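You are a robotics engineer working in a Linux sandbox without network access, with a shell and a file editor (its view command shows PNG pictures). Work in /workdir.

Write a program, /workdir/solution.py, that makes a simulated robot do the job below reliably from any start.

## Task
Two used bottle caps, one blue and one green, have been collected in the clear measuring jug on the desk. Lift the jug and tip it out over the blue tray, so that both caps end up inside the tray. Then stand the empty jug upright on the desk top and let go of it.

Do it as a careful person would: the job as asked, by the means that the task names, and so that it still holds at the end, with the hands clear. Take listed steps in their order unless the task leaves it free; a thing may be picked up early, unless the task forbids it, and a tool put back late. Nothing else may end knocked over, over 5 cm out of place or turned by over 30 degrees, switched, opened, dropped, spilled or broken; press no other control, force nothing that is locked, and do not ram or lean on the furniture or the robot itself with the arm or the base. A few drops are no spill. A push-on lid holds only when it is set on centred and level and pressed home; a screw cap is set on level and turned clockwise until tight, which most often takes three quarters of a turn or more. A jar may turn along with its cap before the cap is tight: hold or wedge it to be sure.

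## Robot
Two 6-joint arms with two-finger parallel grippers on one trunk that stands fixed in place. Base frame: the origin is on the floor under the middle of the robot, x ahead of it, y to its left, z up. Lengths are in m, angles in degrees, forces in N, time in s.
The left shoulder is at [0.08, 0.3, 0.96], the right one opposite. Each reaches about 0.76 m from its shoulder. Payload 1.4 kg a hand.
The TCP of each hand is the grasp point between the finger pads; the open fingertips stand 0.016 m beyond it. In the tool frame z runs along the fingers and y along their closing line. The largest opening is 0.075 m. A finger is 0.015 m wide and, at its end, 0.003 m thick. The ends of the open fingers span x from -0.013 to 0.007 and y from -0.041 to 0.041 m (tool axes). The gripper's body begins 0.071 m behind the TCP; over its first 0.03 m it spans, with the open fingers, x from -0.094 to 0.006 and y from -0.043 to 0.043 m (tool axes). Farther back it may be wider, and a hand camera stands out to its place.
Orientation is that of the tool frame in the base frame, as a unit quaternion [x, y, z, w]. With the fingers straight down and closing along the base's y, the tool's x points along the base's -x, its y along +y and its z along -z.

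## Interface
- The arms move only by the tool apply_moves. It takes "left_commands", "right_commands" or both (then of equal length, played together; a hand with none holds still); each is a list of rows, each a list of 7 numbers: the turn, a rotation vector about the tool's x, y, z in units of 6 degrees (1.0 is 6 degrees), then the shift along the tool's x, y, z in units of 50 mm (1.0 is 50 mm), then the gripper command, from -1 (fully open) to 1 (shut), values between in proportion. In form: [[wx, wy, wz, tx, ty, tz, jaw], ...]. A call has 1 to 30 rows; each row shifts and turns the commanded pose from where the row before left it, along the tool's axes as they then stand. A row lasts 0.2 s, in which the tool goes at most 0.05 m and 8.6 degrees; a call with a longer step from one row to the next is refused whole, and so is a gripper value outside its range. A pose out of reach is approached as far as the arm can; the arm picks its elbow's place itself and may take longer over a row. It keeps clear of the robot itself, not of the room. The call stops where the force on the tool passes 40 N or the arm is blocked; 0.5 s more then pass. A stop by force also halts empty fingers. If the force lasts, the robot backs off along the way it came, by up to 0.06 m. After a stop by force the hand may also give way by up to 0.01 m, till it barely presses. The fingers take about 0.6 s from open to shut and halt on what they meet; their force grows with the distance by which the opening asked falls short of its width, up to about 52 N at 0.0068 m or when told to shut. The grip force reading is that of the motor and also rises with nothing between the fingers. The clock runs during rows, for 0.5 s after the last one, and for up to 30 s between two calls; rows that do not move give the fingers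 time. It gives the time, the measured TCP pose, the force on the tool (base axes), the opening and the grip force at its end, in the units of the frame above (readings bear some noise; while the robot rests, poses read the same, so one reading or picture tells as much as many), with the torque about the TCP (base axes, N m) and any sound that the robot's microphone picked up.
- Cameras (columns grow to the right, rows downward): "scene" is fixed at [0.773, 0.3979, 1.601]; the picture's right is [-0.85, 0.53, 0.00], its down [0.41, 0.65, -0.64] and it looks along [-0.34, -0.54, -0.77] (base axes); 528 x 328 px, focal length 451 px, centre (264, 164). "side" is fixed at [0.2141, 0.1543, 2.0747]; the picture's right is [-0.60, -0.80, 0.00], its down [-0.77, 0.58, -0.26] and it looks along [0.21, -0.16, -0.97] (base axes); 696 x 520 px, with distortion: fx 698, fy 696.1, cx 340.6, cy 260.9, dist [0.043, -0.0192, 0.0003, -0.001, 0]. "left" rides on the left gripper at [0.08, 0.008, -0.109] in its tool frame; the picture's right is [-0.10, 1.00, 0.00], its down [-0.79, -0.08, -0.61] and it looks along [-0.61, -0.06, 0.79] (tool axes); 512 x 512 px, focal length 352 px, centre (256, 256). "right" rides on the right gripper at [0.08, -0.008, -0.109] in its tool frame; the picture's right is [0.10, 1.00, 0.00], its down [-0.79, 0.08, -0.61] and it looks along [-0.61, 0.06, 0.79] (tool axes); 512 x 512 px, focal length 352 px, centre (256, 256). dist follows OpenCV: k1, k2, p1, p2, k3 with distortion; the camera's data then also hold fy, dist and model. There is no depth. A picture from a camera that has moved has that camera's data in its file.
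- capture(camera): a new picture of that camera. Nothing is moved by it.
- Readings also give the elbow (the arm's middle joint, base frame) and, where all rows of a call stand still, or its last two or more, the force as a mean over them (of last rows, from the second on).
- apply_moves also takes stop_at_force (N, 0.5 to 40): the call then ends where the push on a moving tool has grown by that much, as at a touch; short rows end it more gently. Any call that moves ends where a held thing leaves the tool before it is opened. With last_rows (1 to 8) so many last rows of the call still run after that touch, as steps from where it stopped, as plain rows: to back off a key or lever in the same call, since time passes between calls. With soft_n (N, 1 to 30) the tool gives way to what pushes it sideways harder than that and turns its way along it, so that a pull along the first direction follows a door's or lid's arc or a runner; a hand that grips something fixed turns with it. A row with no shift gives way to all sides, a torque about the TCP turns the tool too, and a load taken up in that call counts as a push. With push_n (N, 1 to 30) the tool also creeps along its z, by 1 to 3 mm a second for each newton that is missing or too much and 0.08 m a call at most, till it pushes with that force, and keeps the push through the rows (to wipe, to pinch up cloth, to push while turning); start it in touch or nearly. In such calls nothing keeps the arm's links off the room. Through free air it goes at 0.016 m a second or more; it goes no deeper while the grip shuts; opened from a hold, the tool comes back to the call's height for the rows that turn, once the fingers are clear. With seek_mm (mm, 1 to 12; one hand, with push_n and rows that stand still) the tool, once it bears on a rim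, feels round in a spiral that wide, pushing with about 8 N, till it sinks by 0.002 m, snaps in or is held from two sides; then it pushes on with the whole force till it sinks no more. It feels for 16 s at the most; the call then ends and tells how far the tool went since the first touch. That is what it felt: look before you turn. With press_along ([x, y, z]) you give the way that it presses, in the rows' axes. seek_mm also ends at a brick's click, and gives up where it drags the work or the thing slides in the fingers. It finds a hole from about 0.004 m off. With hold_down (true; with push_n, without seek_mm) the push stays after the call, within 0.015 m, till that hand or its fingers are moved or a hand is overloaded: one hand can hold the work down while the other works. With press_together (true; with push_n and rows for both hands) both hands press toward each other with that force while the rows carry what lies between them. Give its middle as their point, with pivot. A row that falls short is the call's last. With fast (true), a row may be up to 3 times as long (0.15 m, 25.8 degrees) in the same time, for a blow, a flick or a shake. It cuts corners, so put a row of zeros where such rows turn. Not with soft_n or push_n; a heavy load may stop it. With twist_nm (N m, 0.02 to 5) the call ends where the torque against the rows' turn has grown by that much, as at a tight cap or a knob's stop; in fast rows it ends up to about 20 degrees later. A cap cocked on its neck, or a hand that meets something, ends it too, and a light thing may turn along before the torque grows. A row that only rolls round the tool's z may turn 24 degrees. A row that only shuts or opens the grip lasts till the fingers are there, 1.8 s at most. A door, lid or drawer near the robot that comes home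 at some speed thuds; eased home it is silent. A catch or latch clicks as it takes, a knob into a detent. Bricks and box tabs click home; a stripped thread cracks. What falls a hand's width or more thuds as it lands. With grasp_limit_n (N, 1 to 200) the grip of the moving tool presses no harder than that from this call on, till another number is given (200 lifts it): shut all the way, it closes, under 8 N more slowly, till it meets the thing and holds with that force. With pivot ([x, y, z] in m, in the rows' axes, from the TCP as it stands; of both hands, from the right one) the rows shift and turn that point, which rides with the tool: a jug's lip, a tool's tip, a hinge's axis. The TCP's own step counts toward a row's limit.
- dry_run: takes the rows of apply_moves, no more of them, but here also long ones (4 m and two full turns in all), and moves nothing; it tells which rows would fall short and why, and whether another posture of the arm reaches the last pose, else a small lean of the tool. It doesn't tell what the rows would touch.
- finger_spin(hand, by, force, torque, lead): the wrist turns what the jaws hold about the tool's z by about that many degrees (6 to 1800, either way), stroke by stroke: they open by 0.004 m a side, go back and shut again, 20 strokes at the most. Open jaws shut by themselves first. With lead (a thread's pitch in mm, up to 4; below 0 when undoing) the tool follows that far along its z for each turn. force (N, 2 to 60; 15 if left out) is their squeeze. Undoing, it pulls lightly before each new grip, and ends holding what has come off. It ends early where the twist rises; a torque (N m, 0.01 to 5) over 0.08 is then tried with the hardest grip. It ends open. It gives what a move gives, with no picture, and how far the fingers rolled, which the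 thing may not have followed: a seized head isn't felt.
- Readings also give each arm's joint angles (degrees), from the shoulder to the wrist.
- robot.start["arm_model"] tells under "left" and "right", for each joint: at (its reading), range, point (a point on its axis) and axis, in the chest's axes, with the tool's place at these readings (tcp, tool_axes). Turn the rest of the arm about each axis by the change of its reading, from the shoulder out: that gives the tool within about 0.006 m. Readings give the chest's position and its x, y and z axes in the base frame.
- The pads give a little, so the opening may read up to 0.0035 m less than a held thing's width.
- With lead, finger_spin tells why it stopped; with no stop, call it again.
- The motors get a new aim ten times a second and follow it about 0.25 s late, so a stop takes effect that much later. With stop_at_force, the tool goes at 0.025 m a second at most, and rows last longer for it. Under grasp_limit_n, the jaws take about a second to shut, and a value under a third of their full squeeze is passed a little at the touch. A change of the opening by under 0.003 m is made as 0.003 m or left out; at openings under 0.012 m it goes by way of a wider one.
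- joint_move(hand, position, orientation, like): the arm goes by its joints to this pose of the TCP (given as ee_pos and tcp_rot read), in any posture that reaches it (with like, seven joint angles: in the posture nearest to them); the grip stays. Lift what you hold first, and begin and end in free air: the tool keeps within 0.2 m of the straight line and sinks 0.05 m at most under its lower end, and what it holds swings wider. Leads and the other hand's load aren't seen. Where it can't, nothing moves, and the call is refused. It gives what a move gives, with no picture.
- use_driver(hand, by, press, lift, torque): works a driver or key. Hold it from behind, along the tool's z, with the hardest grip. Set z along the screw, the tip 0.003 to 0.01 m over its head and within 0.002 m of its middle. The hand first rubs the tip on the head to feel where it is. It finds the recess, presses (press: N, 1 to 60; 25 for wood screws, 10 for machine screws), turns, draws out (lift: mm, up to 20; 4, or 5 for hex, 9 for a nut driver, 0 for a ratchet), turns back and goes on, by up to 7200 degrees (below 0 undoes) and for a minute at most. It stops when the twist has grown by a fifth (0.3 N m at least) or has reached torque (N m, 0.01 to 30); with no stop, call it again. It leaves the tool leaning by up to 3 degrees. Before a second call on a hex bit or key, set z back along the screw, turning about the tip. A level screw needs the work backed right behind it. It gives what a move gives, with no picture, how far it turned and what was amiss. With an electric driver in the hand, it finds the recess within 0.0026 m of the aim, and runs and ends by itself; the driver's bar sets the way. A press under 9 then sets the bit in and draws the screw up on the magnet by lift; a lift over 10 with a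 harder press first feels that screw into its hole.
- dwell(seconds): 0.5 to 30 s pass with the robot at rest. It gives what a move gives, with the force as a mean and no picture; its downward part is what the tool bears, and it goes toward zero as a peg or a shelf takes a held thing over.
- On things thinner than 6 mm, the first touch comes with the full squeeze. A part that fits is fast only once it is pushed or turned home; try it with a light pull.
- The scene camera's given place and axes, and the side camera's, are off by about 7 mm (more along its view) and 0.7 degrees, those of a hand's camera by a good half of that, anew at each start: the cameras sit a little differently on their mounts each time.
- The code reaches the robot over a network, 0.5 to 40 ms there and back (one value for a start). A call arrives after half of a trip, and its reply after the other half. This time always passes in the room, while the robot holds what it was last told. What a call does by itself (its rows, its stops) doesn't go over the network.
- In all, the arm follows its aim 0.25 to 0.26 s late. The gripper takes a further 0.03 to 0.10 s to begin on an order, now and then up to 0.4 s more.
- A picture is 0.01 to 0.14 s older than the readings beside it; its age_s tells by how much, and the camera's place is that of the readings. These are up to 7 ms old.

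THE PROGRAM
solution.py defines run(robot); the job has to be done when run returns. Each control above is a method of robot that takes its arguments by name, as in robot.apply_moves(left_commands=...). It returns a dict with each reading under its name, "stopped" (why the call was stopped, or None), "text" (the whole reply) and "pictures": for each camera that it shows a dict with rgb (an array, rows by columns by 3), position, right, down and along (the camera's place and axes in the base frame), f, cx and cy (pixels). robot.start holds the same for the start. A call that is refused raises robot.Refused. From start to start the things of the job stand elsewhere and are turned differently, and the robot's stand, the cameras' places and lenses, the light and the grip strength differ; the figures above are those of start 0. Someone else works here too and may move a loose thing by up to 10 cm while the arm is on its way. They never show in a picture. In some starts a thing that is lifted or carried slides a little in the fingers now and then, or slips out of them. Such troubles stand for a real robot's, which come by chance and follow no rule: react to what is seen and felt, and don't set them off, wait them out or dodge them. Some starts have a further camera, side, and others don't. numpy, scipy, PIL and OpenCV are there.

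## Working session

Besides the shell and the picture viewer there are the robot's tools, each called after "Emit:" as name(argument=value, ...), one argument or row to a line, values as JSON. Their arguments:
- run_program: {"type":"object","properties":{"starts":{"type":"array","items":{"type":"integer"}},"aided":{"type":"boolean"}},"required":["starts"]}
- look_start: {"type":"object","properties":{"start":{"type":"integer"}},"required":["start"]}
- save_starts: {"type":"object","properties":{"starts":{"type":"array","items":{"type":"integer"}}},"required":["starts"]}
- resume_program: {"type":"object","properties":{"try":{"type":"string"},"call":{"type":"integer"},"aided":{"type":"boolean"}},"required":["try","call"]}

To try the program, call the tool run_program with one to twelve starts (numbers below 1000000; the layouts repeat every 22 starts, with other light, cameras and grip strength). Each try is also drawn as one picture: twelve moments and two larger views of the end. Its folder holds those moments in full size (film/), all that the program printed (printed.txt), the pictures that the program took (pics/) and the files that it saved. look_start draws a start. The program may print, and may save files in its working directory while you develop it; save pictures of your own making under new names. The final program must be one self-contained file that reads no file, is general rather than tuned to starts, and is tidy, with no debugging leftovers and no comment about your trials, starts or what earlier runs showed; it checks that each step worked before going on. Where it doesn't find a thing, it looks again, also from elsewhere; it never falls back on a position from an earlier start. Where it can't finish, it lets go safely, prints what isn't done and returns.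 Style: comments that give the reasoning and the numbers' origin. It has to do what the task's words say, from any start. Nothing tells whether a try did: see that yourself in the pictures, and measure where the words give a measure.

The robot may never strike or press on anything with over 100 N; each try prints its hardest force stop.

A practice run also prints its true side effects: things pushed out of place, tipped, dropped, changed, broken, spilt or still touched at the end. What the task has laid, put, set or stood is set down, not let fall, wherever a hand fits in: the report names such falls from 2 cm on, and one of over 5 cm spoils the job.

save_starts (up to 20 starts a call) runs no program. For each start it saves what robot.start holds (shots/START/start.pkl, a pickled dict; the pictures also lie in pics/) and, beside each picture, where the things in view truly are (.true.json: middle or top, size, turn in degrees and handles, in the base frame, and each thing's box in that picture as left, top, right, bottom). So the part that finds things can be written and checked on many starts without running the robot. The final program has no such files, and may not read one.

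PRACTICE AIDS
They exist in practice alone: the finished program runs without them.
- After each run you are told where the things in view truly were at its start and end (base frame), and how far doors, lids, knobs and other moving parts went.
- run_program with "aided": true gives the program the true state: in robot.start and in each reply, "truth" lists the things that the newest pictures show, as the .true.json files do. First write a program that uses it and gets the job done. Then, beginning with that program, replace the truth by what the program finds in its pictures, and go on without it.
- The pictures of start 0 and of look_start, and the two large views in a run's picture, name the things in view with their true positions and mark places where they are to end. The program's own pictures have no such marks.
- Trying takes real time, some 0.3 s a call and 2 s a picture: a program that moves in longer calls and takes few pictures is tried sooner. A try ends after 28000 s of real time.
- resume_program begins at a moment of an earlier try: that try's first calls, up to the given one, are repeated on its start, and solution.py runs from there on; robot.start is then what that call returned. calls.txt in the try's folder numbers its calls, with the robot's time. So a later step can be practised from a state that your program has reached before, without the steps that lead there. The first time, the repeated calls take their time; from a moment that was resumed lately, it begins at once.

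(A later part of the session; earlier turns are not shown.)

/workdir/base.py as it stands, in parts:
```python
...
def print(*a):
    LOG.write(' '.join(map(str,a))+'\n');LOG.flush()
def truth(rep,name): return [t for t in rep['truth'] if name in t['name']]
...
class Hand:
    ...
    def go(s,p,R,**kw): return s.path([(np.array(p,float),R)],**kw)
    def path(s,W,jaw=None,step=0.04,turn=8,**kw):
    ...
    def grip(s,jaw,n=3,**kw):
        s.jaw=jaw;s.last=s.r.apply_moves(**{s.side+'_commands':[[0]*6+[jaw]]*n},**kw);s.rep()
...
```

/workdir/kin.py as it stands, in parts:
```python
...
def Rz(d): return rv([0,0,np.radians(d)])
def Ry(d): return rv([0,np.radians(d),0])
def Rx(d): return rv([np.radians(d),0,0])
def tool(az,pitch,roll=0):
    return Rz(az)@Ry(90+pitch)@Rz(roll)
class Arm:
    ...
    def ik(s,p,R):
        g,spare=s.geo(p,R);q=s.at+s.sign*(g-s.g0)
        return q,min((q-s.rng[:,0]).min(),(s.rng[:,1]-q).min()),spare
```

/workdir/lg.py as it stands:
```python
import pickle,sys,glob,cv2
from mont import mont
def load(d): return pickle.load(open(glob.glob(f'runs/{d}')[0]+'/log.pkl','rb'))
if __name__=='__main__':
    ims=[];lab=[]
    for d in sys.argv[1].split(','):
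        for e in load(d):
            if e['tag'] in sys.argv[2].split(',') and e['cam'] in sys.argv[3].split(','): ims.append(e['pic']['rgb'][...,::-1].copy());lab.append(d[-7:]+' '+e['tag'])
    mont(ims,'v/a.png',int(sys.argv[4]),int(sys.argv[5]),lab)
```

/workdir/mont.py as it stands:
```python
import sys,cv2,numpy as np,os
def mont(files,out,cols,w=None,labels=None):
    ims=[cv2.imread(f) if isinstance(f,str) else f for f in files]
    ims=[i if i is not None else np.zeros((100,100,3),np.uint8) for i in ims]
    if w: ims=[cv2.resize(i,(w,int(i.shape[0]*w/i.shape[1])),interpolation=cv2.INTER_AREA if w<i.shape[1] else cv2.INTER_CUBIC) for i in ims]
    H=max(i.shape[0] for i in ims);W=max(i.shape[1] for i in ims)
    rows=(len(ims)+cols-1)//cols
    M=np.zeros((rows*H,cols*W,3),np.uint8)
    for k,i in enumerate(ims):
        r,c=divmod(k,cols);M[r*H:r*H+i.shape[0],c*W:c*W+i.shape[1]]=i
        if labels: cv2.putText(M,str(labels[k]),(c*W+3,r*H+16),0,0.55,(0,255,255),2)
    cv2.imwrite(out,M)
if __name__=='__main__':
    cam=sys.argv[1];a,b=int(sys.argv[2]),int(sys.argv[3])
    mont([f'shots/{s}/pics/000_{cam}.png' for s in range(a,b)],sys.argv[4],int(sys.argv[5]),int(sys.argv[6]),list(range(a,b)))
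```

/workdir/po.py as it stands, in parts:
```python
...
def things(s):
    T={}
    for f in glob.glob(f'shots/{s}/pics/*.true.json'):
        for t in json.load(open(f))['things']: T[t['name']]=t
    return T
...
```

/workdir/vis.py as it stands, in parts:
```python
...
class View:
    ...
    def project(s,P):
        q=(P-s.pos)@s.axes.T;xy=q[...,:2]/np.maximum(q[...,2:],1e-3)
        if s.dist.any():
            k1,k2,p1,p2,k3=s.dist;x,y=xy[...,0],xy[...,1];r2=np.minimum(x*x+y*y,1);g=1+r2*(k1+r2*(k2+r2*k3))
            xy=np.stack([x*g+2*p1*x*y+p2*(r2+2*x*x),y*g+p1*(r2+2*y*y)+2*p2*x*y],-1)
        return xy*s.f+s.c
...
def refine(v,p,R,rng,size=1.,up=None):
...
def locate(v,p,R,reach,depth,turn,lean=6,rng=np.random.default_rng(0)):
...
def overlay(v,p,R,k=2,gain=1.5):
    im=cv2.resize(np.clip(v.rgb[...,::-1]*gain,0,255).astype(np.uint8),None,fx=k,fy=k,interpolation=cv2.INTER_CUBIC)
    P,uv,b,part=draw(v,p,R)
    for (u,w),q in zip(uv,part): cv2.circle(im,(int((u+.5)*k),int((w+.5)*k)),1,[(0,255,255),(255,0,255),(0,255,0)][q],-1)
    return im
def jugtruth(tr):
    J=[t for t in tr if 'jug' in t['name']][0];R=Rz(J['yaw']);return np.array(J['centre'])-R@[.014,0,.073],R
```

View /workdir/v/pre.png

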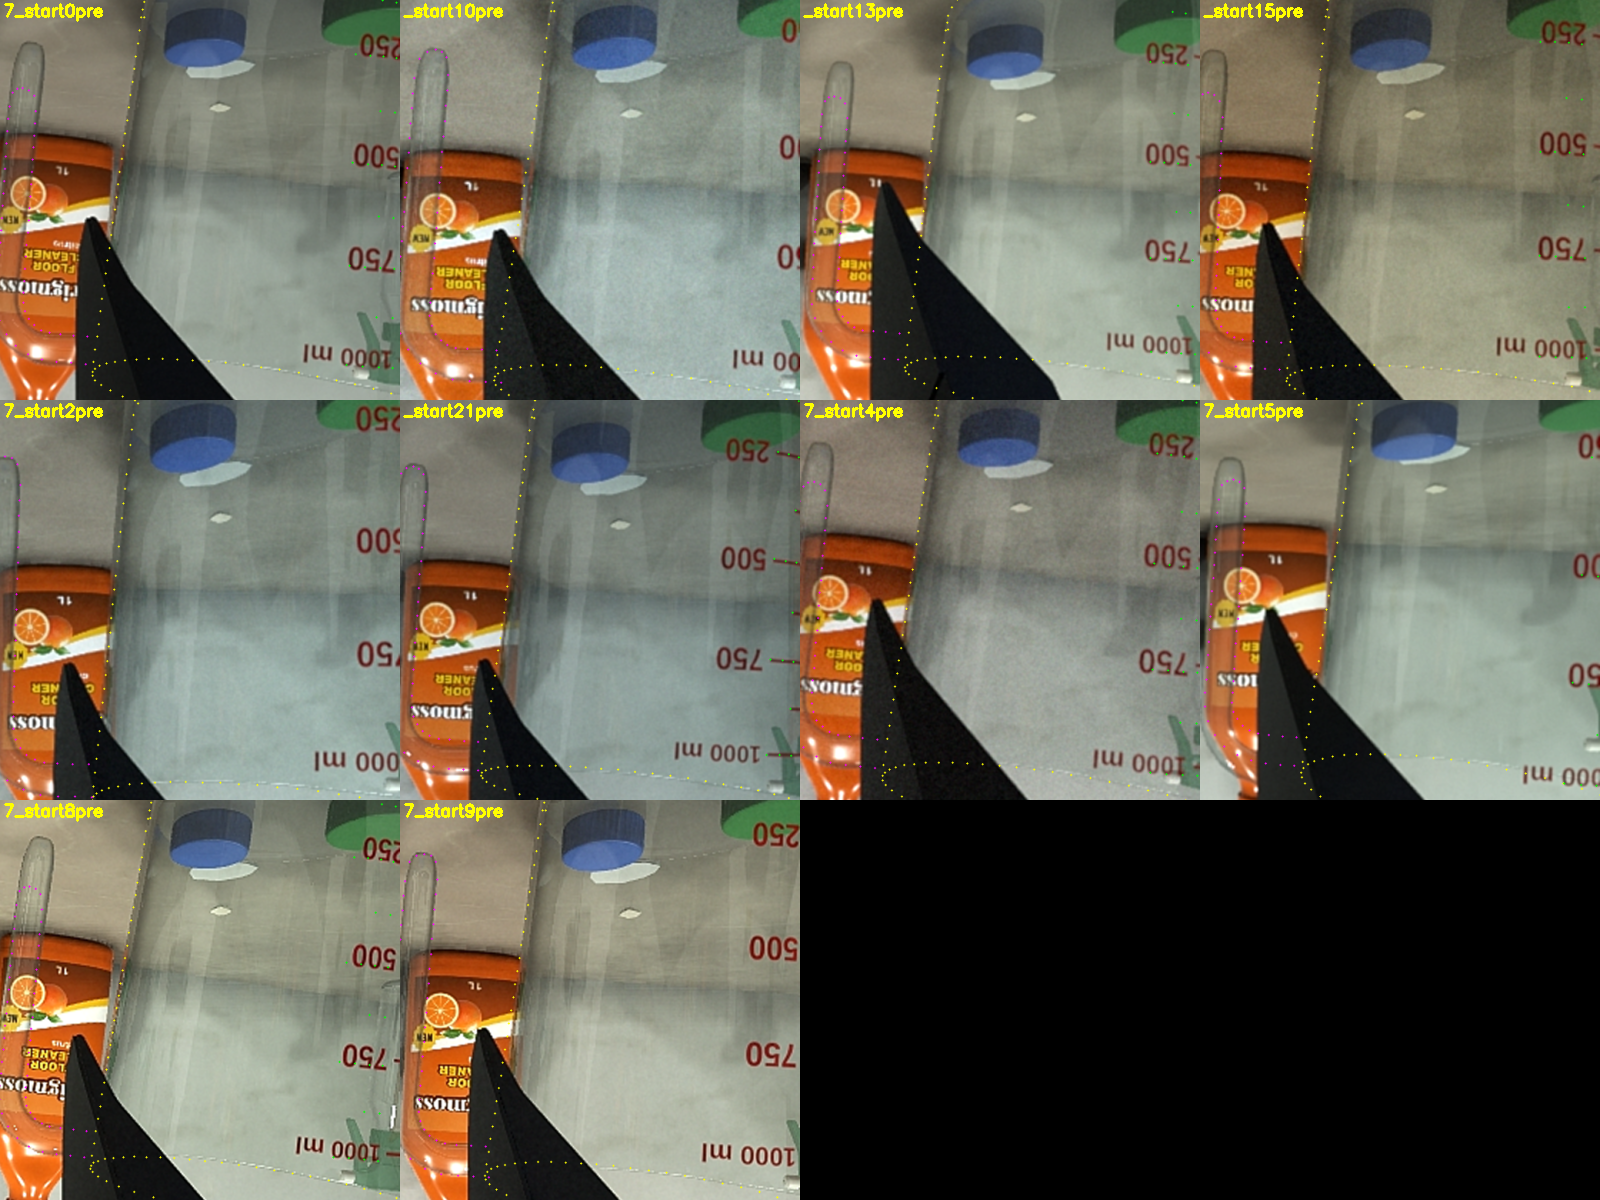

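```bash
cd /workdir
cat po.py | head -20; cat > pb.py <<'E'
import pickle,json,numpy as np
from kin import *
from po import things
np.set_printoptions(precision=0,suppress=True)
for s in range(22):
    st=pickle.load(open(f'shots/{s}/start.pkl','rb'));a=Arm(st,'right');T=things(s)
    if s==0: print(a.rng.T,a.L,a.w,a.base,a.off)
    J=[t for k,t in T.items() if 'jug' in k][0];tr=[t for k,t in T.items() if 'tray' in k][0]
    Rj=Rz(J['yaw']);c=np.array(J['centre'])-Rj@[.014,0,.073];az=J['yaw']+90
    p=c+Rj@[.07,0,.136]
    q,m,sp=a.ik(p,tool(az,0,90));q2,m2,_=a.ik(p-.07*Rz(az)[:,0],tool(az,0,90))
    tc=np.array(tr['centre']);out=[]
    for pitch in(0,10,20):
        best=None
        for psi in range(-60,100,5):
            mm=99
            for t in range(0,131,10):
                F=Rz(psi)@Ry(pitch*min(1,t/60))@Rx(-t);lip=np.array([0,.14,.009]);foot=np.array([0,.12,-.136])
                pp=np.r_[tc[:2]-.03*Rz(psi)[:2,1],0]-F@lip;pp[2]=.835-min((F@lip)[2],(F@foot)[2])
                q3,m3,sp3=a.ik(pp,F@tool(0,0,90));mm=min(mm,m3,sp3*300)
            if best is None or mm>best[0]: best=(round(mm),psi)
        out.append(best)
    print(s,q,round(m),round(sp*1000),round(m2),tc[:2].round(2).tolist(),out)
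E
python pb.py
```

```text
import pickle,json,glob,numpy as np
from kin import *
np.set_printoptions(precision=0,suppress=True)
def things(s):
    T={}
    for f in glob.glob(f'shots/{s}/pics/*.true.json'):
        for t in json.load(open(f))['things']: T[t['name']]=t
    return T
if __name__=='__main__':
  st=pickle.load(open('shots/1/start.pkl','rb'));a=Arm(st,'right')
  print(a.ik(np.array([.721,-.095,.855]),tool(5,25)),a.ik(np.array([.444,.042,1.02]),tool(30,25*(1-115/122),-115)),a.sign)
  for s in range(22):
    st=pickle.load(open(f'shots/{s}/start.pkl','rb'));a=Arm(st,'right');T=things(s);J=T['measuring jug'];c=np.array(T['plastic tray']['centre'])
    g=np.array(J['handles'][0]);g[2]=.855;az=J['yaw']+90
    for th in range(35,5,-1):
        R=tool(az+5,th);p=g-.009*Rz(az)[:,0]
        if a.ik(p,R)[2]>.012: break
    # frame F: x along approach, y to spout, origin at grip
    Rt=tool(0,th);lip=np.array([.009,.167,.05]);out=[]
    for psi in range(-60,120,15):
[[-148.  -88.    2.  -88.    2. -118.]
 [ 173.  118.  175.   88.  178.  118.]] [np.float64(0.2639936741666361), np.float64(0.2521755341027357), np.float64(0.07399619327261127)] [0. 0. 0.] [ 0. -0.  1.] 0.020000249998437525
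0 [ 21.  68.  77. -55. 111.  90.] 28 77 20 [0.45, -0.03] [(15, 30), (28, 50), (28, 50)]
1 [ 21.  67.  77. -55. 111.  90.] 28 77 20 [0.44, 0.02] [(17, 35), (28, 55), (28, 55)]
2 [ 26.  71.  68. -50. 116.  90.] 28 58 24 [0.48, -0.02] [(17, 30), (28, 55), (28, 50)]
3 [ 19.  78.  53. -42. 109.  90.] 28 31 28 [0.49, 0.01] [(20, 30), (28, 55), (28, 45)]
4 [ 23.  60.  95. -65. 113.  90.] 23 123 11 [0.42, 0.08] [(19, 45), (28, 65), (28, 60)]
5 [ 19.  78.  53. -42. 109.  90.] 28 31 28 [0.51, -0.05] [(18, 25), (28, 50), (28, 45)]
6 [ 21.  67.  77. -55. 111.  90.] 28 77 20 [0.46, 0.06] [(21, 40), (28, 60), (28, 50)]
7 [ 25.  71.  68. -50. 115.  90.] 28 58 24 [0.44, 0.11] [(24, 45), (28, 50), (27, 45)]
8 [-35.  45. 143. -98. 100.  90.] -10 296 -27 [0.4, -0.31] [(2, -5), (8, 5), (16, 20)]
9 [ 28.  63.  87. -60. 118.  90.] 28 102 16 [0.41, -0.1] [(7, 25), (19, 45), (25, 55)]
10 [ 28.  63.  87. -60. 118.  90.] 28 102 16 [0.4, 0.14] [(23, 50), (28, 65), (28, 55)]
11 [ 21.  67.  77. -55. 111.  90.] 28 77 20 [0.46, 0.07] [(22, 40), (28, 50), (28, 50)]
12 [ 21.  67.  77. -55. 111.  90.] 28 77 20 [0.48, 0.03] [(21, 35), (28, 55), (28, 45)]
13 [ 23.  60.  95. -65. 113.  90.] 23 123 11 [0.45, 0.0] [(16, 35), (28, 50), (28, 50)]
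14 [ 23.  60.  95. -65. 113.  90.] 23 123 11 [0.38, 0.05] [(14, 45), (28, 75), (28, 70)]
15 [ 15.  65.  83. -58. 105.  90.] 28 92 16 [0.5, -0.1] [(15, 20), (28, 50), (28, 45)]
16 [ 15.  65.  83. -58. 105.  90.] 28 92 16 [0.46, 0.08] [(23, 40), (28, 55), (28, 45)]
17 [ 15.  65.  83. -58. 105.  90.] 28 92 16 [0.47, 0.05] [(21, 35), (28, 45), (28, 45)]
18 [ 21.  67.  77. -55. 111.  90.] 28 77 20 [0.46, -0.05] [(13, 30), (28, 60), (28, 55)]
19 [ 19.  78.  53. -42. 109.  90.] 28 31 28 [0.52, -0.07] [(18, 25), (28, 50), (28, 45)]
20 [ 21.  67.  77. -55. 111.  90.] 28 77 20 [0.51, 0.1] [(28, 35), (28, 35), (23, 35)]
21 [ 23.  60.  95. -65. 113.  90.] 23 123 11 [0.41, -0.12] [(5, 25), (16, 45), (23, 50)]
```

```bash
cd /workdir && cut -c1-150 runs/007_start0/trace.txt | head -14; cut -c1-420 runs/007_start2/trace.txt | sed -n '7,24p' | sed 's/F \[[^]]*\]//' | cut -c1-330
```

```text
dist 0.3400000000000001 53.32682595212024
over 2.7 [ 0.526 -0.08   1.04 ] err [-1. -1.  1.] [ 0.  0. -0.] w 0.075 F [-2.4, -0.2, -1.2]   ## jug [0.721, -0.014, 0.833] y-90 t1 | ray [0.452, -0.
look 4.1 [ 0.602 -0.105  0.907] err [0. 3. 8.] [-0. -1.  1.] w 0.075 F [-6.0, -2.0, -0.6]   ## jug [0.721, -0.014, 0.833] y-90 t1 | ray [0.452, -0.026
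pre 5.2 [ 0.667 -0.099  0.867] err [-2. -4. -7.] [-0.  1. -0.] w 0.0342 F [-10.4, -5.0, 1.3]   ## jug [0.721, -0.014, 0.833] y-90 t1 | ray [0.452, -0.
pre 5.9 [ 0.667 -0.099  0.867] err [2. 0. 1.] [ 0. -0. -0.] w 0.0342 F [-0.4, 0.4, -0.2]   ## jug [0.721, -0.014, 0.833] y-90 t1 | ray [0.452, -0.026,
in 7.5 [ 0.712 -0.095  0.857] err [-2.  0.  2.] [ 1.  0. -1.] w 0.0342 F [-9.3, -3.0, 1.8]   ## jug [0.721, -0.014, 0.833] y-90 t1 | ray [0.452, -0.02
in 8.2 [ 0.712 -0.095  0.857] err [ 1. -0.  2.] [-0. -0. -0.] w 0.0342 F [-7.3, -2.8, 0.9]   ## jug [0.721, -0.014, 0.833] y-90 t1 | ray [0.452, -0.02
shut 9.3 [ 0.712 -0.095  0.857] err [ 2. -0.  3.] [-0. -1. -0.] w 0.0097 F [-6.1, -1.7, 1.4]   ## jug [0.721, -0.013, 0.834] y-89 t2 | ray [0.452, -0.
lift 10.8 [ 0.692 -0.097  0.947] err [ -5.  -5. -38.] [-2.  4.  0.] w 0.0097 F [2.5, 0.4, -5.5]   ## jug [0.692, -0.023, 0.877] y-89 t7 | ray [0.452, 
lift 11.6 [ 0.692 -0.097  0.947] err [-3. -1. -4.] [-1.  1.  0.] w 0.0097 F [0.3, 0.2, -4.3]   ## jug [0.696, -0.018, 0.913] y-89 t4 | ray [0.452, -0.
((135, np.float64(9.466432948935122)), 25, -45)
carry 14.0 [ 0.576 -0.149  0.932] err [ 7.  4. 15.] [ 1. -4. -1.] w 0.0097 F [-8.8, 0.6, -2.0]   ## jug [0.513, -0.1, 0.919] y-25 t4 | ray [0.452, -0.
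carry 14.7 [ 0.576 -0.149  0.932] err [ 1.  0. -0.] [-0.  0.  0.] w 0.0097 F [-8.3, 0.2, -3.8]   ## jug [0.505, -0.106, 0.908] y-24 t3 | ray [0.452, -
tip25 16.3 [ 0.58  -0.156  0.975] err [ -3.  -4. -11.] [1. 2. 0.] w 0.0097 F [-0.8, -0.1, -7.3]   ## jug [0.51, -0.133, 0.916] y-21 t25 | ray [0.452, 
in 8.8 [ 0.712 -0.045  0.857] err [ 1. -0.  2.] [ 0. -0.  0.] w 0.0335    ## jug [0.722, 0.035, 0.833] y-89 t1 | ray [0.482, -0.022, 0.782] y77 t0 | cap [0.741, 0.03, 0.77] y-89 t1 | cap [0.7, 0.069, 0.771] y-89 t1
shut 10.0 [ 0.712 -0.045  0.857] err [ 3. -1.  3.] [-0. -1. -0.] w 0.0094    ## jug [0.72, 0.035, 0.836] y-87 t5 | ray [0.482, -0.022, 0.782] y77 t0 | cap [0.737, 0.033, 0.772] y-88 t5 | cap [0.692, 0.072, 0.776] y-84 t5
lift 11.5 [ 0.692 -0.047  0.947] err [ -5.  -8. -34.] [-2.  4. -0.] w 0.0085    ## jug [0.691, 0.023, 0.877] y-86 t18 | ray [0.482, -0.022, 0.782] y77 t0 | cap [0.7, 0.053, 0.825] y-51 t38 | cap [0.678, 0.07, 0.848] y-80 t109
lift 12.2 [ 0.692 -0.047  0.947] err [-2. -1. -8.] [-1.  1.  0.] w 0.0082    ## jug [0.695, 0.032, 0.904] y-86 t16 | ray [0.482, -0.022, 0.782] y77 t0 | cap [0.706, 0.037, 0.836] y7 t16 | cap [0.709, 0.052, 0.843] y-135 t40
((135, np.float64(9.949754517242866)), 20, -45)
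carry 14.5 [ 0.595 -0.155  0.932] err [ 6.  3. 13.] [ 2. -4. -1.] w 0.0082    ## jug [0.53, -0.106, 0.914] y-27 t10 | ray [0.482, -0.022, 0.782] y77 t0 | cap [0.537, -0.089, 0.847] y65 t10 | cap [0.525, -0.079, 0.854] y-80 t40
carry 15.2 [ 0.595 -0.155  0.932] err [-1.  1.  5.] [ 0. -1.  1.] w 0.0082    ## jug [0.52, -0.111, 0.908] y-26 t13 | ray [0.482, -0.022, 0.782] y77 t0 | cap [0.522, -0.096, 0.841] y67 t13 | cap [0.51, -0.086, 0.848] y-76 t39
tip25 16.8 [ 0.598 -0.162  0.975] err [ -1.  -1. -14.] [0. 2. 0.] w 0.0082    ## jug [0.529, -0.138, 0.907] y-24 t34 | ray [0.482, -0.022, 0.782] y77 t0 | cap [0.539, -0.151, 0.84] y59 t34 | cap [0.527, -0.139, 0.842] y-78 t62
tip40 18.0 [ 0.595 -0.155  0.989] err [-1. -0. -0.] [ 0.  1. -0.] w 0.0082    ## jug [0.533, -0.144, 0.92] y-20 t49 | ray [0.482, -0.022, 0.782] y77 t0 | cap [0.543, -0.169, 0.854] y41 t49 | cap [0.531, -0.159, 0.855] y-113 t77
tip80 20.1 [ 0.574 -0.096  0.974] err [-0.  2. 16.] [ 2. -1.  1.] w 0.0082    ## jug [0.534, -0.13, 0.91] y6 t87 | ray [0.482, -0.022, 0.782] y77 t0 | cap [0.557, -0.187, 0.874] y12 t87 | cap [0.547, -0.179, 0.868] y163 t115
tip90 21.7 [ 0.566 -0.074  0.969] err [ 1.  0. -7.] [ 0.  0. -0.] w 0.0082    ## jug [0.531, -0.125, 0.887] y16 t97 | ray [0.482, -0.022, 0.782] y77 t0 | cap [0.53, -0.156, 0.838] y-65 t170 | cap [0.516, -0.113, 0.829] y84 t170
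tip100 23.1 [ 0.558 -0.052  0.975] err [1. 2. 2.] [ 0. -1.  0.] w 0.0074    ## jug [0.538, -0.108, 0.897] y25 t100 | ray [0.482, -0.022, 0.782] y77 t0 | cap [0.522, -0.081, 0.832] y-47 t164 | cap [0.454, 0.0, 0.772] y-126 t169
tip110 24.4 [ 0.549 -0.029  0.977] err [ 1. -1.  0.] [0. 0. 0.] w 0.0074    ## jug [0.533, -0.1, 0.905] y37 t110 | ray [0.482, -0.022, 0.782] y77 t0 | cap [0.517, -0.065, 0.827] y-38 t153 | cap [0.451, 0.01, 0.769] y-163 t180
tip120 26.3 [ 0.541 -0.006  0.975] err [ 1. -1.  5.] [-0. -1. -0.] w 0.0  stopped in row 4 (right hand): the held thing left the tool; the commanded pose is now the measured one  ## jug [0.513, -0.049, 0.818] y18 t86 | ray [0.489, -0.027, 0.782] y77 t0 | cap [0.424, 0.023, 0.769] y-30 t180 | cap [0.448, 0.046, 0.769] y141 t180
tip135 28.0 [0.529 0.027 0.963] err [ 1. -1.  7.] [ 1. -0.  0.] w 0.0    ## jug [0.513, -0.049, 0.818] y18 t86 | ray [0.489, -0.027, 0.782] y77 t0 | cap [0.424, 0.023, 0.769] y-30 t180 | cap [0.448, 0.046, 0.769] y141 t180
back 32.2 [ 0.595 -0.155  0.932] err [-1.  1.  4.] [-2. -1. -0.] w 0.0    ## jug [0.513, -0.049, 0.818] y18 t86 | ray [0.489, -0.027, 0.782] y77 t0 | cap [0.424, 0.023, 0.769] y-30 t180 | cap [0.448, 0.046, 0.769] y141 t180
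ret 34.3 [ 0.692 -0.047  0.947] err [-4. -1. -3.] [1. 0. 0.] w 0.0    ## jug [0.513, -0.049, 0.818] y18 t86 | ray [0.489, -0.027, 0.782] y77 t0 | cap [0.424, 0.023, 0.769] y-30 t180 | cap [0.448, 0.046, 0.769] y141 t180
ret 35.0 [ 0.692 -0.047  0.947] err [ 1. -0. -0.] [ 0. -0. -0.] w 0.0    ## jug [0.513, -0.049, 0.818] y18 t86 | ray [0.489, -0.027, 0.782] y77 t0 | cap [0.424, 0.023, 0.769] y-30 t180 | cap [0.448, 0.046, 0.769] y141 t180
```

```bash
cd /workdir && cat > t6.py <<'E'
import json,pickle,time
ROLL=100;GR=np.array([.073,0,.136])
def run(robot):
    h=Hand(robot,'right');a=h.arm;log=[];rng=np.random.default_rng(0)
    def cap(*cams):
        out=None
        for c in cams:
            if c in robot.start['pictures']:
                r=robot.capture(camera=c);log.append(dict(tag=h.tag,cam=c,pic=r['pictures'][c],truth=r['truth'],pose=h.pose(),w=h.last['right_grip_width'],q=h.q()))
                pickle.dump(log,open('log.pkl','wb'))
                h.last['truth']=r['truth'];out=out or View(r['pictures'][c])
        return out
    def grasp(p,R,back,pitch=0,yaw=0,dy=0,dz=0):
        F=R@Rz(90);return p+R@GR+F@[-back,dy,dz],F@tool(yaw,pitch,ROLL)
    p,R=jugtruth(h.last['truth'])
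    pit=0
    while a.ik(*grasp(p,R,0,pit))[1]<4: pit+=1
    def easy(p,R,back,pitch,**k):
        while a.ik(*grasp(p,R,back,pitch,**k))[1]<4: pitch+=1
        return grasp(p,R,back,pitch,**k)
    h.tag='look';L=easy(p,R,.12,15,yaw=10,dy=-.0,dz=.02)
    h.path([(h.pose()[0]+[0,0,.08],h.pose()[1]),(L[0]+[0,0,.05],L[1]),L]);h.go(*L);v=cap('right','scene','side')
    p,R=jugtruth(h.last['truth']);res=locate(v,p,R,.04,.04,15);sc,p1,R1,parts=res[0]
    print('look',sc,parts,(p1-p)*1000,np.degrees(Rot.from_matrix(R1@R.T).as_rotvec()));cv2.imwrite('look.png',overlay(v,p1,R1));p,R=p1,R1
    h.tag='pre';P=easy(p,R,.04,pit);h.go(*P,jaw=0.1,step=.02);h.go(*P);v=cap('right')
    sc,p1,R1,parts=refine(v,p,R,rng,up=R[:,2]);print('pre',sc,parts,(p1-p)*1000,np.degrees(Rot.from_matrix(R1@R.T).as_rotvec()));cv2.imwrite('pre.png',overlay(v,p1,R1));p=p1+R1@GR-R@GR
    G=grasp(p,R,.005,pit)
    h.tag='in';h.go(*G,step=.01);h.go(*G);cap('right','scene')
    h.tag='shut';h.grip(1,2);cap('right','scene')
    up=G[0]-.01*R[:,1]+[0,0,.08]
    h.tag='lift';h.go(up,G[1],step=.02);h.go(up,G[1]);cap('right','scene')
    T=truth(h.last,'tray')[0];tc=np.array(T['centre'])
    Rt=tool(0,pit,ROLL);best=None
    def pose(psi,pitch,t):
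        F=Rz(psi)@Ry(pitch*min(1,t/60))@Rx(-t);lip=np.array([0,.14,.009]);foot=np.array([0,.12,-.136])
        pp=np.r_[tc[:2]-.03*Rz(psi)[:2,1],0]-F@lip;pp[2]=.835-min((F@lip)[2],(F@foot)[2])
        return pp,F@Rt
    for pitch in (0,10,20):
        for psi in range(-60,90,5):
            mm=min(min(m,sp*300) for q,m,sp in (a.ik(*pose(psi,pitch,t)) for t in range(0,131,10)))
            if best is None or mm>best[0]: best=(mm,psi,pitch)
        if best[0]>4: break
    _,psi,sig=best;print(best)
    h.tag='carry';h.go(*pose(psi,sig,0),step=.03);h.go(*pose(psi,sig,0));cap('right','scene','side')
    t0=0
    for t in (25,60,90,100,110,120):
        h.tag=f'tip{t}';h.path([pose(psi,sig,u) for u in np.linspace(t0,t,1+max(2,(t-t0)//5))[1:]],turn=3 if t>90 else 8);t0=t
    cap('right','scene','side')
    h.tag='back';h.path([pose(psi,sig,u) for u in np.linspace(t0,0,19)[1:]])
    h.tag='ret';h.go(up,G[1],step=.03);h.go(up,G[1]);cap('right','scene')
    h.tag='down';h.go(G[0]+[0,0,.02],G[1],step=.02);h.go(G[0]+[0,0,.02],G[1]);h.go(*G,step=.008);h.go(G[0]-[0,0,.008],G[1])
    h.tag='open';h.grip(0.1,2)
    h.tag='out';h.path([P,L],step=.02);cap('right','scene','side')
E
cat > mk.sh <<'E'
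#!/bin/bash
cat kin.py base.py <(grep -v '^from kin' vis.py) $1 > solution.py
E
chmod +x mk.sh; ./mk.sh t6.py
```

```text
(no output)
```

Emit:
run_program(
  starts=[0,2],
  aided=true,
)

```text
start 0: the program ran to its end; ended at 42 s after 47 calls; force stops 0; side effects: none; picture: runs/009_start0/film.png
truly, at the start (base frame, m): measuring jug middle [0.721, -0.014, 0.833], turned -90.0 degrees; plastic tray middle [0.452, -0.026, 0.782], turned -7.0 degrees; used bottle cap middle [0.74, -0.02, 0.77], turned -90.0 degrees; used bottle cap middle [0.7, 0.02, 0.771], turned -90.0 degrees; plaster flake middle [0.659, 0.038, 0.761], turned -90.0 degrees; desk bin pedal middle [0.749, 0.52, 0.789], turned to -0.0 degrees (shut 0.0, open 10.0)
truly, at the end (base frame, m): measuring jug middle [0.731, -0.015, 0.833], turned -80.0 degrees; plastic tray middle [0.452, -0.026, 0.782], turned -7.0 degrees; used bottle cap middle [0.751, -0.017, 0.77], turned -80.0 degrees; used bottle cap middle [0.705, 0.016, 0.771], turned -80.0 degrees; plaster flake middle [0.698, -0.012, 0.76], turned -13.0 degrees; plaster flake middle [0.659, 0.038, 0.761], turned -90.0 degrees; plaster flake middle [0.788, 0.013, 0.761], turned 141.0 degrees; plaster flake middle [0.845, 0.047, 0.761], turned -142.0 degrees; cleaner bottle middle [0.99, -0.02, 0.884], turned -90.0 degrees; hand soap bottle pump middle [1.0, -0.125, 0.918], slid to -0.0 (shut 0.0, open 0.013); lid middle [0.99, -0.02, 0.999], turned -90.0 degrees; hand soap bottle middle [1.0, -0.135, 0.828], turned -90.0 degrees; desk bin pedal middle [0.749, 0.52, 0.789], turned to -0.0 degrees (shut 0.0, open 10.0)
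truly, parts that move: desk bin pedal turns from 0 (shut) to 10 (open) degrees: -0 at the start, -0 to -0 on the way, -0 at the end; hand soap bottle pump slides from 0 (shut) to 13 (open) mm: -0 at the start, -0 to -0 on the way, -0 at the end; green spray bottle trigger turns from 0 (shut) to 20 (open) degrees: -0 at the start, -0 to -0 on the way, -0 at the end

start 2: the program ran to its end; ended at 42 s after 47 calls; force stops 0; side effects: none; picture: runs/009_start2/film.png
truly, at the start (base frame, m): measuring jug middle [0.721, 0.036, 0.833], turned -90.0 degrees; plastic tray middle [0.482, -0.022, 0.782], turned 77.0 degrees; used bottle cap middle [0.74, 0.03, 0.77], turned -90.0 degrees; used bottle cap middle [0.7, 0.07, 0.771], turned -90.0 degrees; grey desk top [0.78, 0.5, 0.76], turned -90.0 degrees; plaster flake middle [0.659, 0.088, 0.761], turned -90.0 degrees; plaster flake middle [0.698, 0.038, 0.76], turned -13.0 degrees; kitchen scale tare button middle [0.604, -0.675, 0.929], slid to -0.0 (shut 0.0, open 0.002); kitchen scale middle [0.69, -0.62, 0.919], turned -90.0 degrees
truly, at the end (base frame, m): measuring jug middle [0.733, 0.035, 0.833], turned -78.0 degrees; plastic tray middle [0.482, -0.022, 0.782], turned 77.0 degrees; used bottle cap middle [0.753, 0.033, 0.77], turned -79.0 degrees; used bottle cap middle [0.706, 0.065, 0.771], turned -78.0 degrees; grey desk top [0.78, 0.5, 0.76], turned -90.0 degrees; plaster flake middle [0.698, 0.038, 0.76], turned -13.0 degrees; plaster flake middle [0.659, 0.088, 0.761], turned -90.0 degrees; plaster flake middle [0.789, 0.064, 0.761], turned 141.0 degrees; plaster flake middle [0.845, 0.097, 0.761], turned -142.0 degrees; cleaner bottle middle [0.99, 0.03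, 0.884], turned -90.0 degrees; hand soap bottle pump middle [1.0, -0.075, 0.918], slid to -0.0 (shut 0.0, open 0.013); lid middle [0.99, 0.03, 0.999], turned -90.0 degrees; hand soap bottle middle [1.0, -0.085, 0.828], turned -90.0 degrees
truly, parts that move: kitchen scale tare button slides from 0 (shut) to 2 (open) mm: -0 at the start, -0 to -0 on the way, -0 at the end; hand soap bottle pump slides from 0 (shut) to 13 (open) mm: -0 at the start, -0 to -0 on the way, -0 at the end; green spray bottle trigger turns from 0 (shut) to 20 (open) degrees: -0 at the start, -0 to -0 on the way, -0 at the end
```

```bash
cd /workdir && for s in 0 2; do sed 's/F \[[^]]*\]//; s/| ray.*//' runs/009_start$s/trace.txt | head -11 | cut -c1-250; done; python - <<'E'
from mont import mont
from lg import load
ims=[];lab=[]
for d in('009_start0','009_start2'):
    ims+=[f'runs/{d}/look.png',f'runs/{d}/pre.png'];lab+=['look','pre']
    for e in load(d):
        if e['tag'] in('in','shut') and e['cam']=='right': ims.append(e['pic']['rgb'][...,::-1].copy());lab.append(e['tag'])
mont(ims,'v/a.png',4,500,lab)
E
```

```text
look 4.4 [ 0.601 -0.073  0.916] err [ 1. -1.  8.] [-0. -1.  0.] w 0.075    ## jug [0.721, -0.014, 0.833] y-90 t1 
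look 5.1 [ 0.601 -0.073  0.916] err [ 0. -1. -2.] [ 0.  0. -0.] w 0.075    ## jug [0.721, -0.014, 0.833] y-90 t1 
look 0.4885887915697972 [np.float64(0.4096716500132204), np.float64(0.8783098276134453), np.float64(0.016369505604846082)] [11.64713849  1.47641278  4.35503365] [ 0.6475703   0.56057684 -9.9634162 ]
pre 9.1 [ 0.682 -0.065  0.9  ] err [-1. -0. -5.] [0. 1. 0.] w 0.0342    ## jug [0.721, -0.014, 0.833] y-90 t1 
pre 9.8 [ 0.682 -0.065  0.9  ] err [ 0. -0. -0.] [ 0.  0. -0.] w 0.0342    ## jug [0.721, -0.014, 0.833] y-90 t1 
pre 0.33899514063336594 [np.float64(0.26193101954797615), np.float64(0.643327468728305), np.float64(0.052575534537876285)] [-12.16633363   6.29939346   3.62971325] [ 0.56876337 -0.46162327  5.32906876]
in 11.9 [ 0.71  -0.067  0.902] err [-2.  0.  6.] [ 1. -1. -1.] w 0.0342    ## jug [0.73, -0.015, 0.833] y-81 t1 
in 12.7 [ 0.71  -0.067  0.902] err [0. 0. 2.] [-0. -1.  0.] w 0.0342    ## jug [0.731, -0.015, 0.833] y-80 t1 
shut 13.8 [ 0.71  -0.067  0.902] err [0. 1. 2.] [-0. -1.  0.] w 0.0    ## jug [0.731, -0.015, 0.833] y-80 t1 
lift 15.2 [ 0.7   -0.065  0.983] err [  5.   0. -15.] [-1.  1.  0.] w 0.0    ## jug [0.731, -0.015, 0.833] y-80 t1 
lift 15.9 [ 0.7   -0.065  0.983] err [-0.  2. -3.] [-1.  1.  0.] w 0.0    ## jug [0.731, -0.015, 0.833] y-80 t1 
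look 4.4 [ 0.601 -0.023  0.916] err [2. 1. 9.] [-0. -1.  0.] w 0.075    ## jug [0.721, 0.036, 0.833] y-90 t1 
look 5.1 [ 0.601 -0.023  0.916] err [ 0.  1. -1.] [ 0.  0. -0.] w 0.075    ## jug [0.721, 0.036, 0.833] y-90 t1 
look 0.47372799049254555 [np.float64(0.41834222424553624), np.float64(0.8086854849047481), np.float64(0.001507819115297691)] [  3.60609199   1.39528296 -11.37375986] [-3.72118727 -0.91917485 -7.37152177]
pre 9.1 [ 0.674 -0.007  0.888] err [-5. -4. -4.] [0. 1. 0.] w 0.0335    ## jug [0.721, 0.036, 0.833] y-90 t1 
pre 9.8 [ 0.674 -0.007  0.888] err [1. 0. 3.] [ 0. -0. -0.] w 0.0335    ## jug [0.721, 0.036, 0.833] y-90 t1 
pre 0.31648321913330985 [np.float64(0.19360162065604863), np.float64(0.7146956829593889), np.float64(0.059281514743938606)] [-8.97947474  6.00486725  0.21372389] [2.07967527 2.32031308 4.75407626]
in 12.2 [ 0.711 -0.011  0.887] err [-1.  1. -0.] [ 0. -1. -0.] w 0.0335    ## jug [0.733, 0.035, 0.833] y-78 t1 
in 13.0 [ 0.711 -0.011  0.887] err [ 0.  0. -3.] [-0.  0. -0.] w 0.0335    ## jug [0.733, 0.035, 0.833] y-78 t1 
shut 14.3 [ 0.711 -0.011  0.887] err [ 0.  1. -3.] [-0.  0.  0.] w 0.0    ## jug [0.733, 0.035, 0.833] y-78 t1 
lift 16.0 [ 0.701 -0.009  0.967] err [  4.  -2. -13.] [-1.  1.  0.] w 0.0    ## jug [0.733, 0.035, 0.833] y-78 t1 
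lift 16.8 [ 0.701 -0.009  0.967] err [ 0.  1. -1.] [-0.  0. -0.] w 0.0    ## jug [0.733, 0.035, 0.833] y-78 t1 
```

View /workdir/v/a.png

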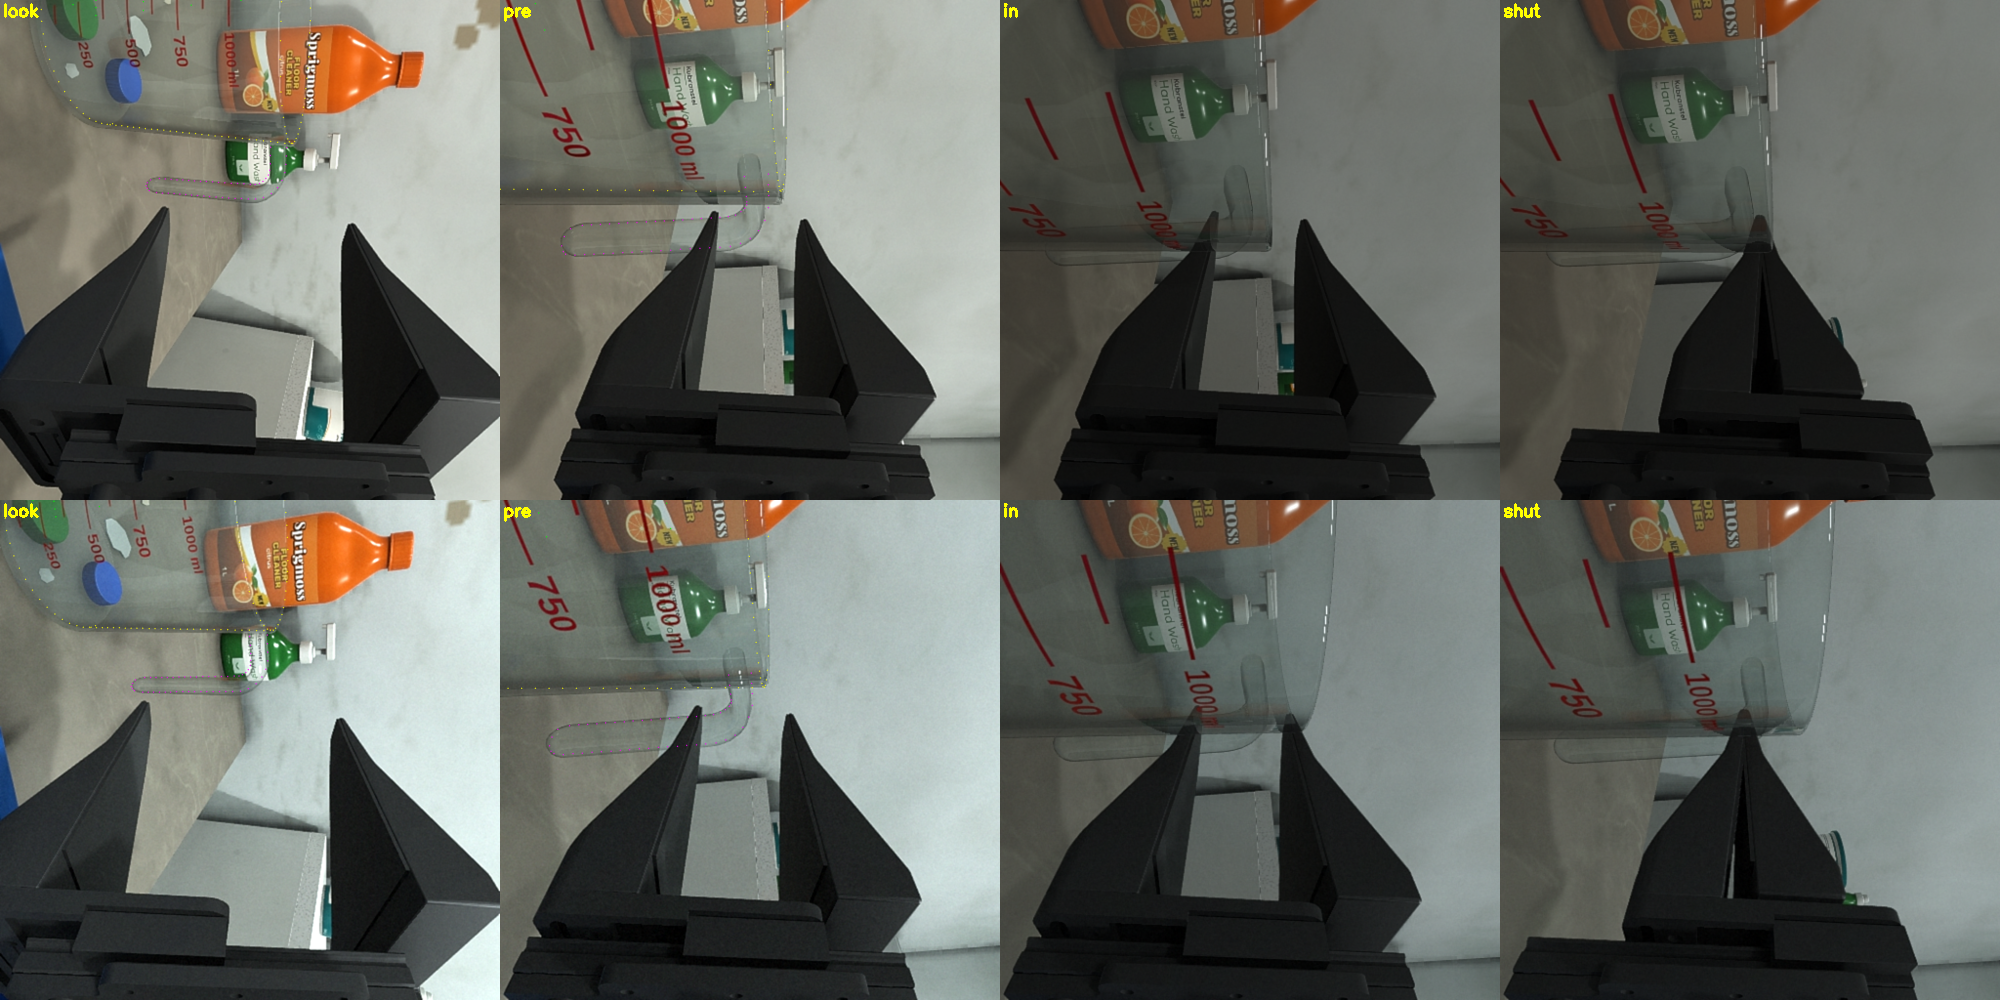

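```bash
cd /workdir && cat > ft.py <<'E'
import pickle,sys
from vis import *
from mont import mont
ims=[]
for s in range(16):
    st=pickle.load(open(f'shots/{s}/start.pkl','rb'));v=View(st['pictures']['right'])
    p=np.array(st['right_ee_pos']);R=Rot.from_quat(st['right_tcp_rot']).as_matrix()
    if s<4: print(((v.pos-p)@R*1000).round(1),(v.axes@R).round(3).tolist(),v.f,v.c)
    for k in(-1,1):
        uv=v.project(p+R@[.006,k*.039,.016]);u,w=uv.round().astype(int)
        im=cv2.resize(np.clip(v.rgb[w-30:w+30,u-30:u+30,::-1]*1.5,0,255).astype(np.uint8),None,fx=4,fy=4,interpolation=cv2.INTER_CUBIC)
        cv2.circle(im,(122,122),2,(0,0,255),-1);ims.append(im)
mont(ims,'v/a.png',8,200)
E
python ft.py
```

```text
[  80.4   -7.6 -108.3] [[0.099, 0.995, 0.0], [-0.787, 0.079, -0.612], [-0.609, 0.06, 0.791]] [352.1 352.1] [255.5 255.5]
[  80.1   -7.7 -108.2] [[0.097, 0.995, -0.001], [-0.786, 0.076, -0.613], [-0.61, 0.06, 0.79]] [352.1 352.1] [255.5 255.5]
[  80.3   -7.6 -108.1] [[0.099, 0.995, -0.001], [-0.787, 0.078, -0.612], [-0.609, 0.061, 0.791]] [352.1 352.1] [255.5 255.5]
[  79.8   -8.2 -108.4] [[0.099, 0.995, 0.001], [-0.788, 0.079, -0.611], [-0.608, 0.059, 0.791]] [352.1 352.1] [255.5 255.5]
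```

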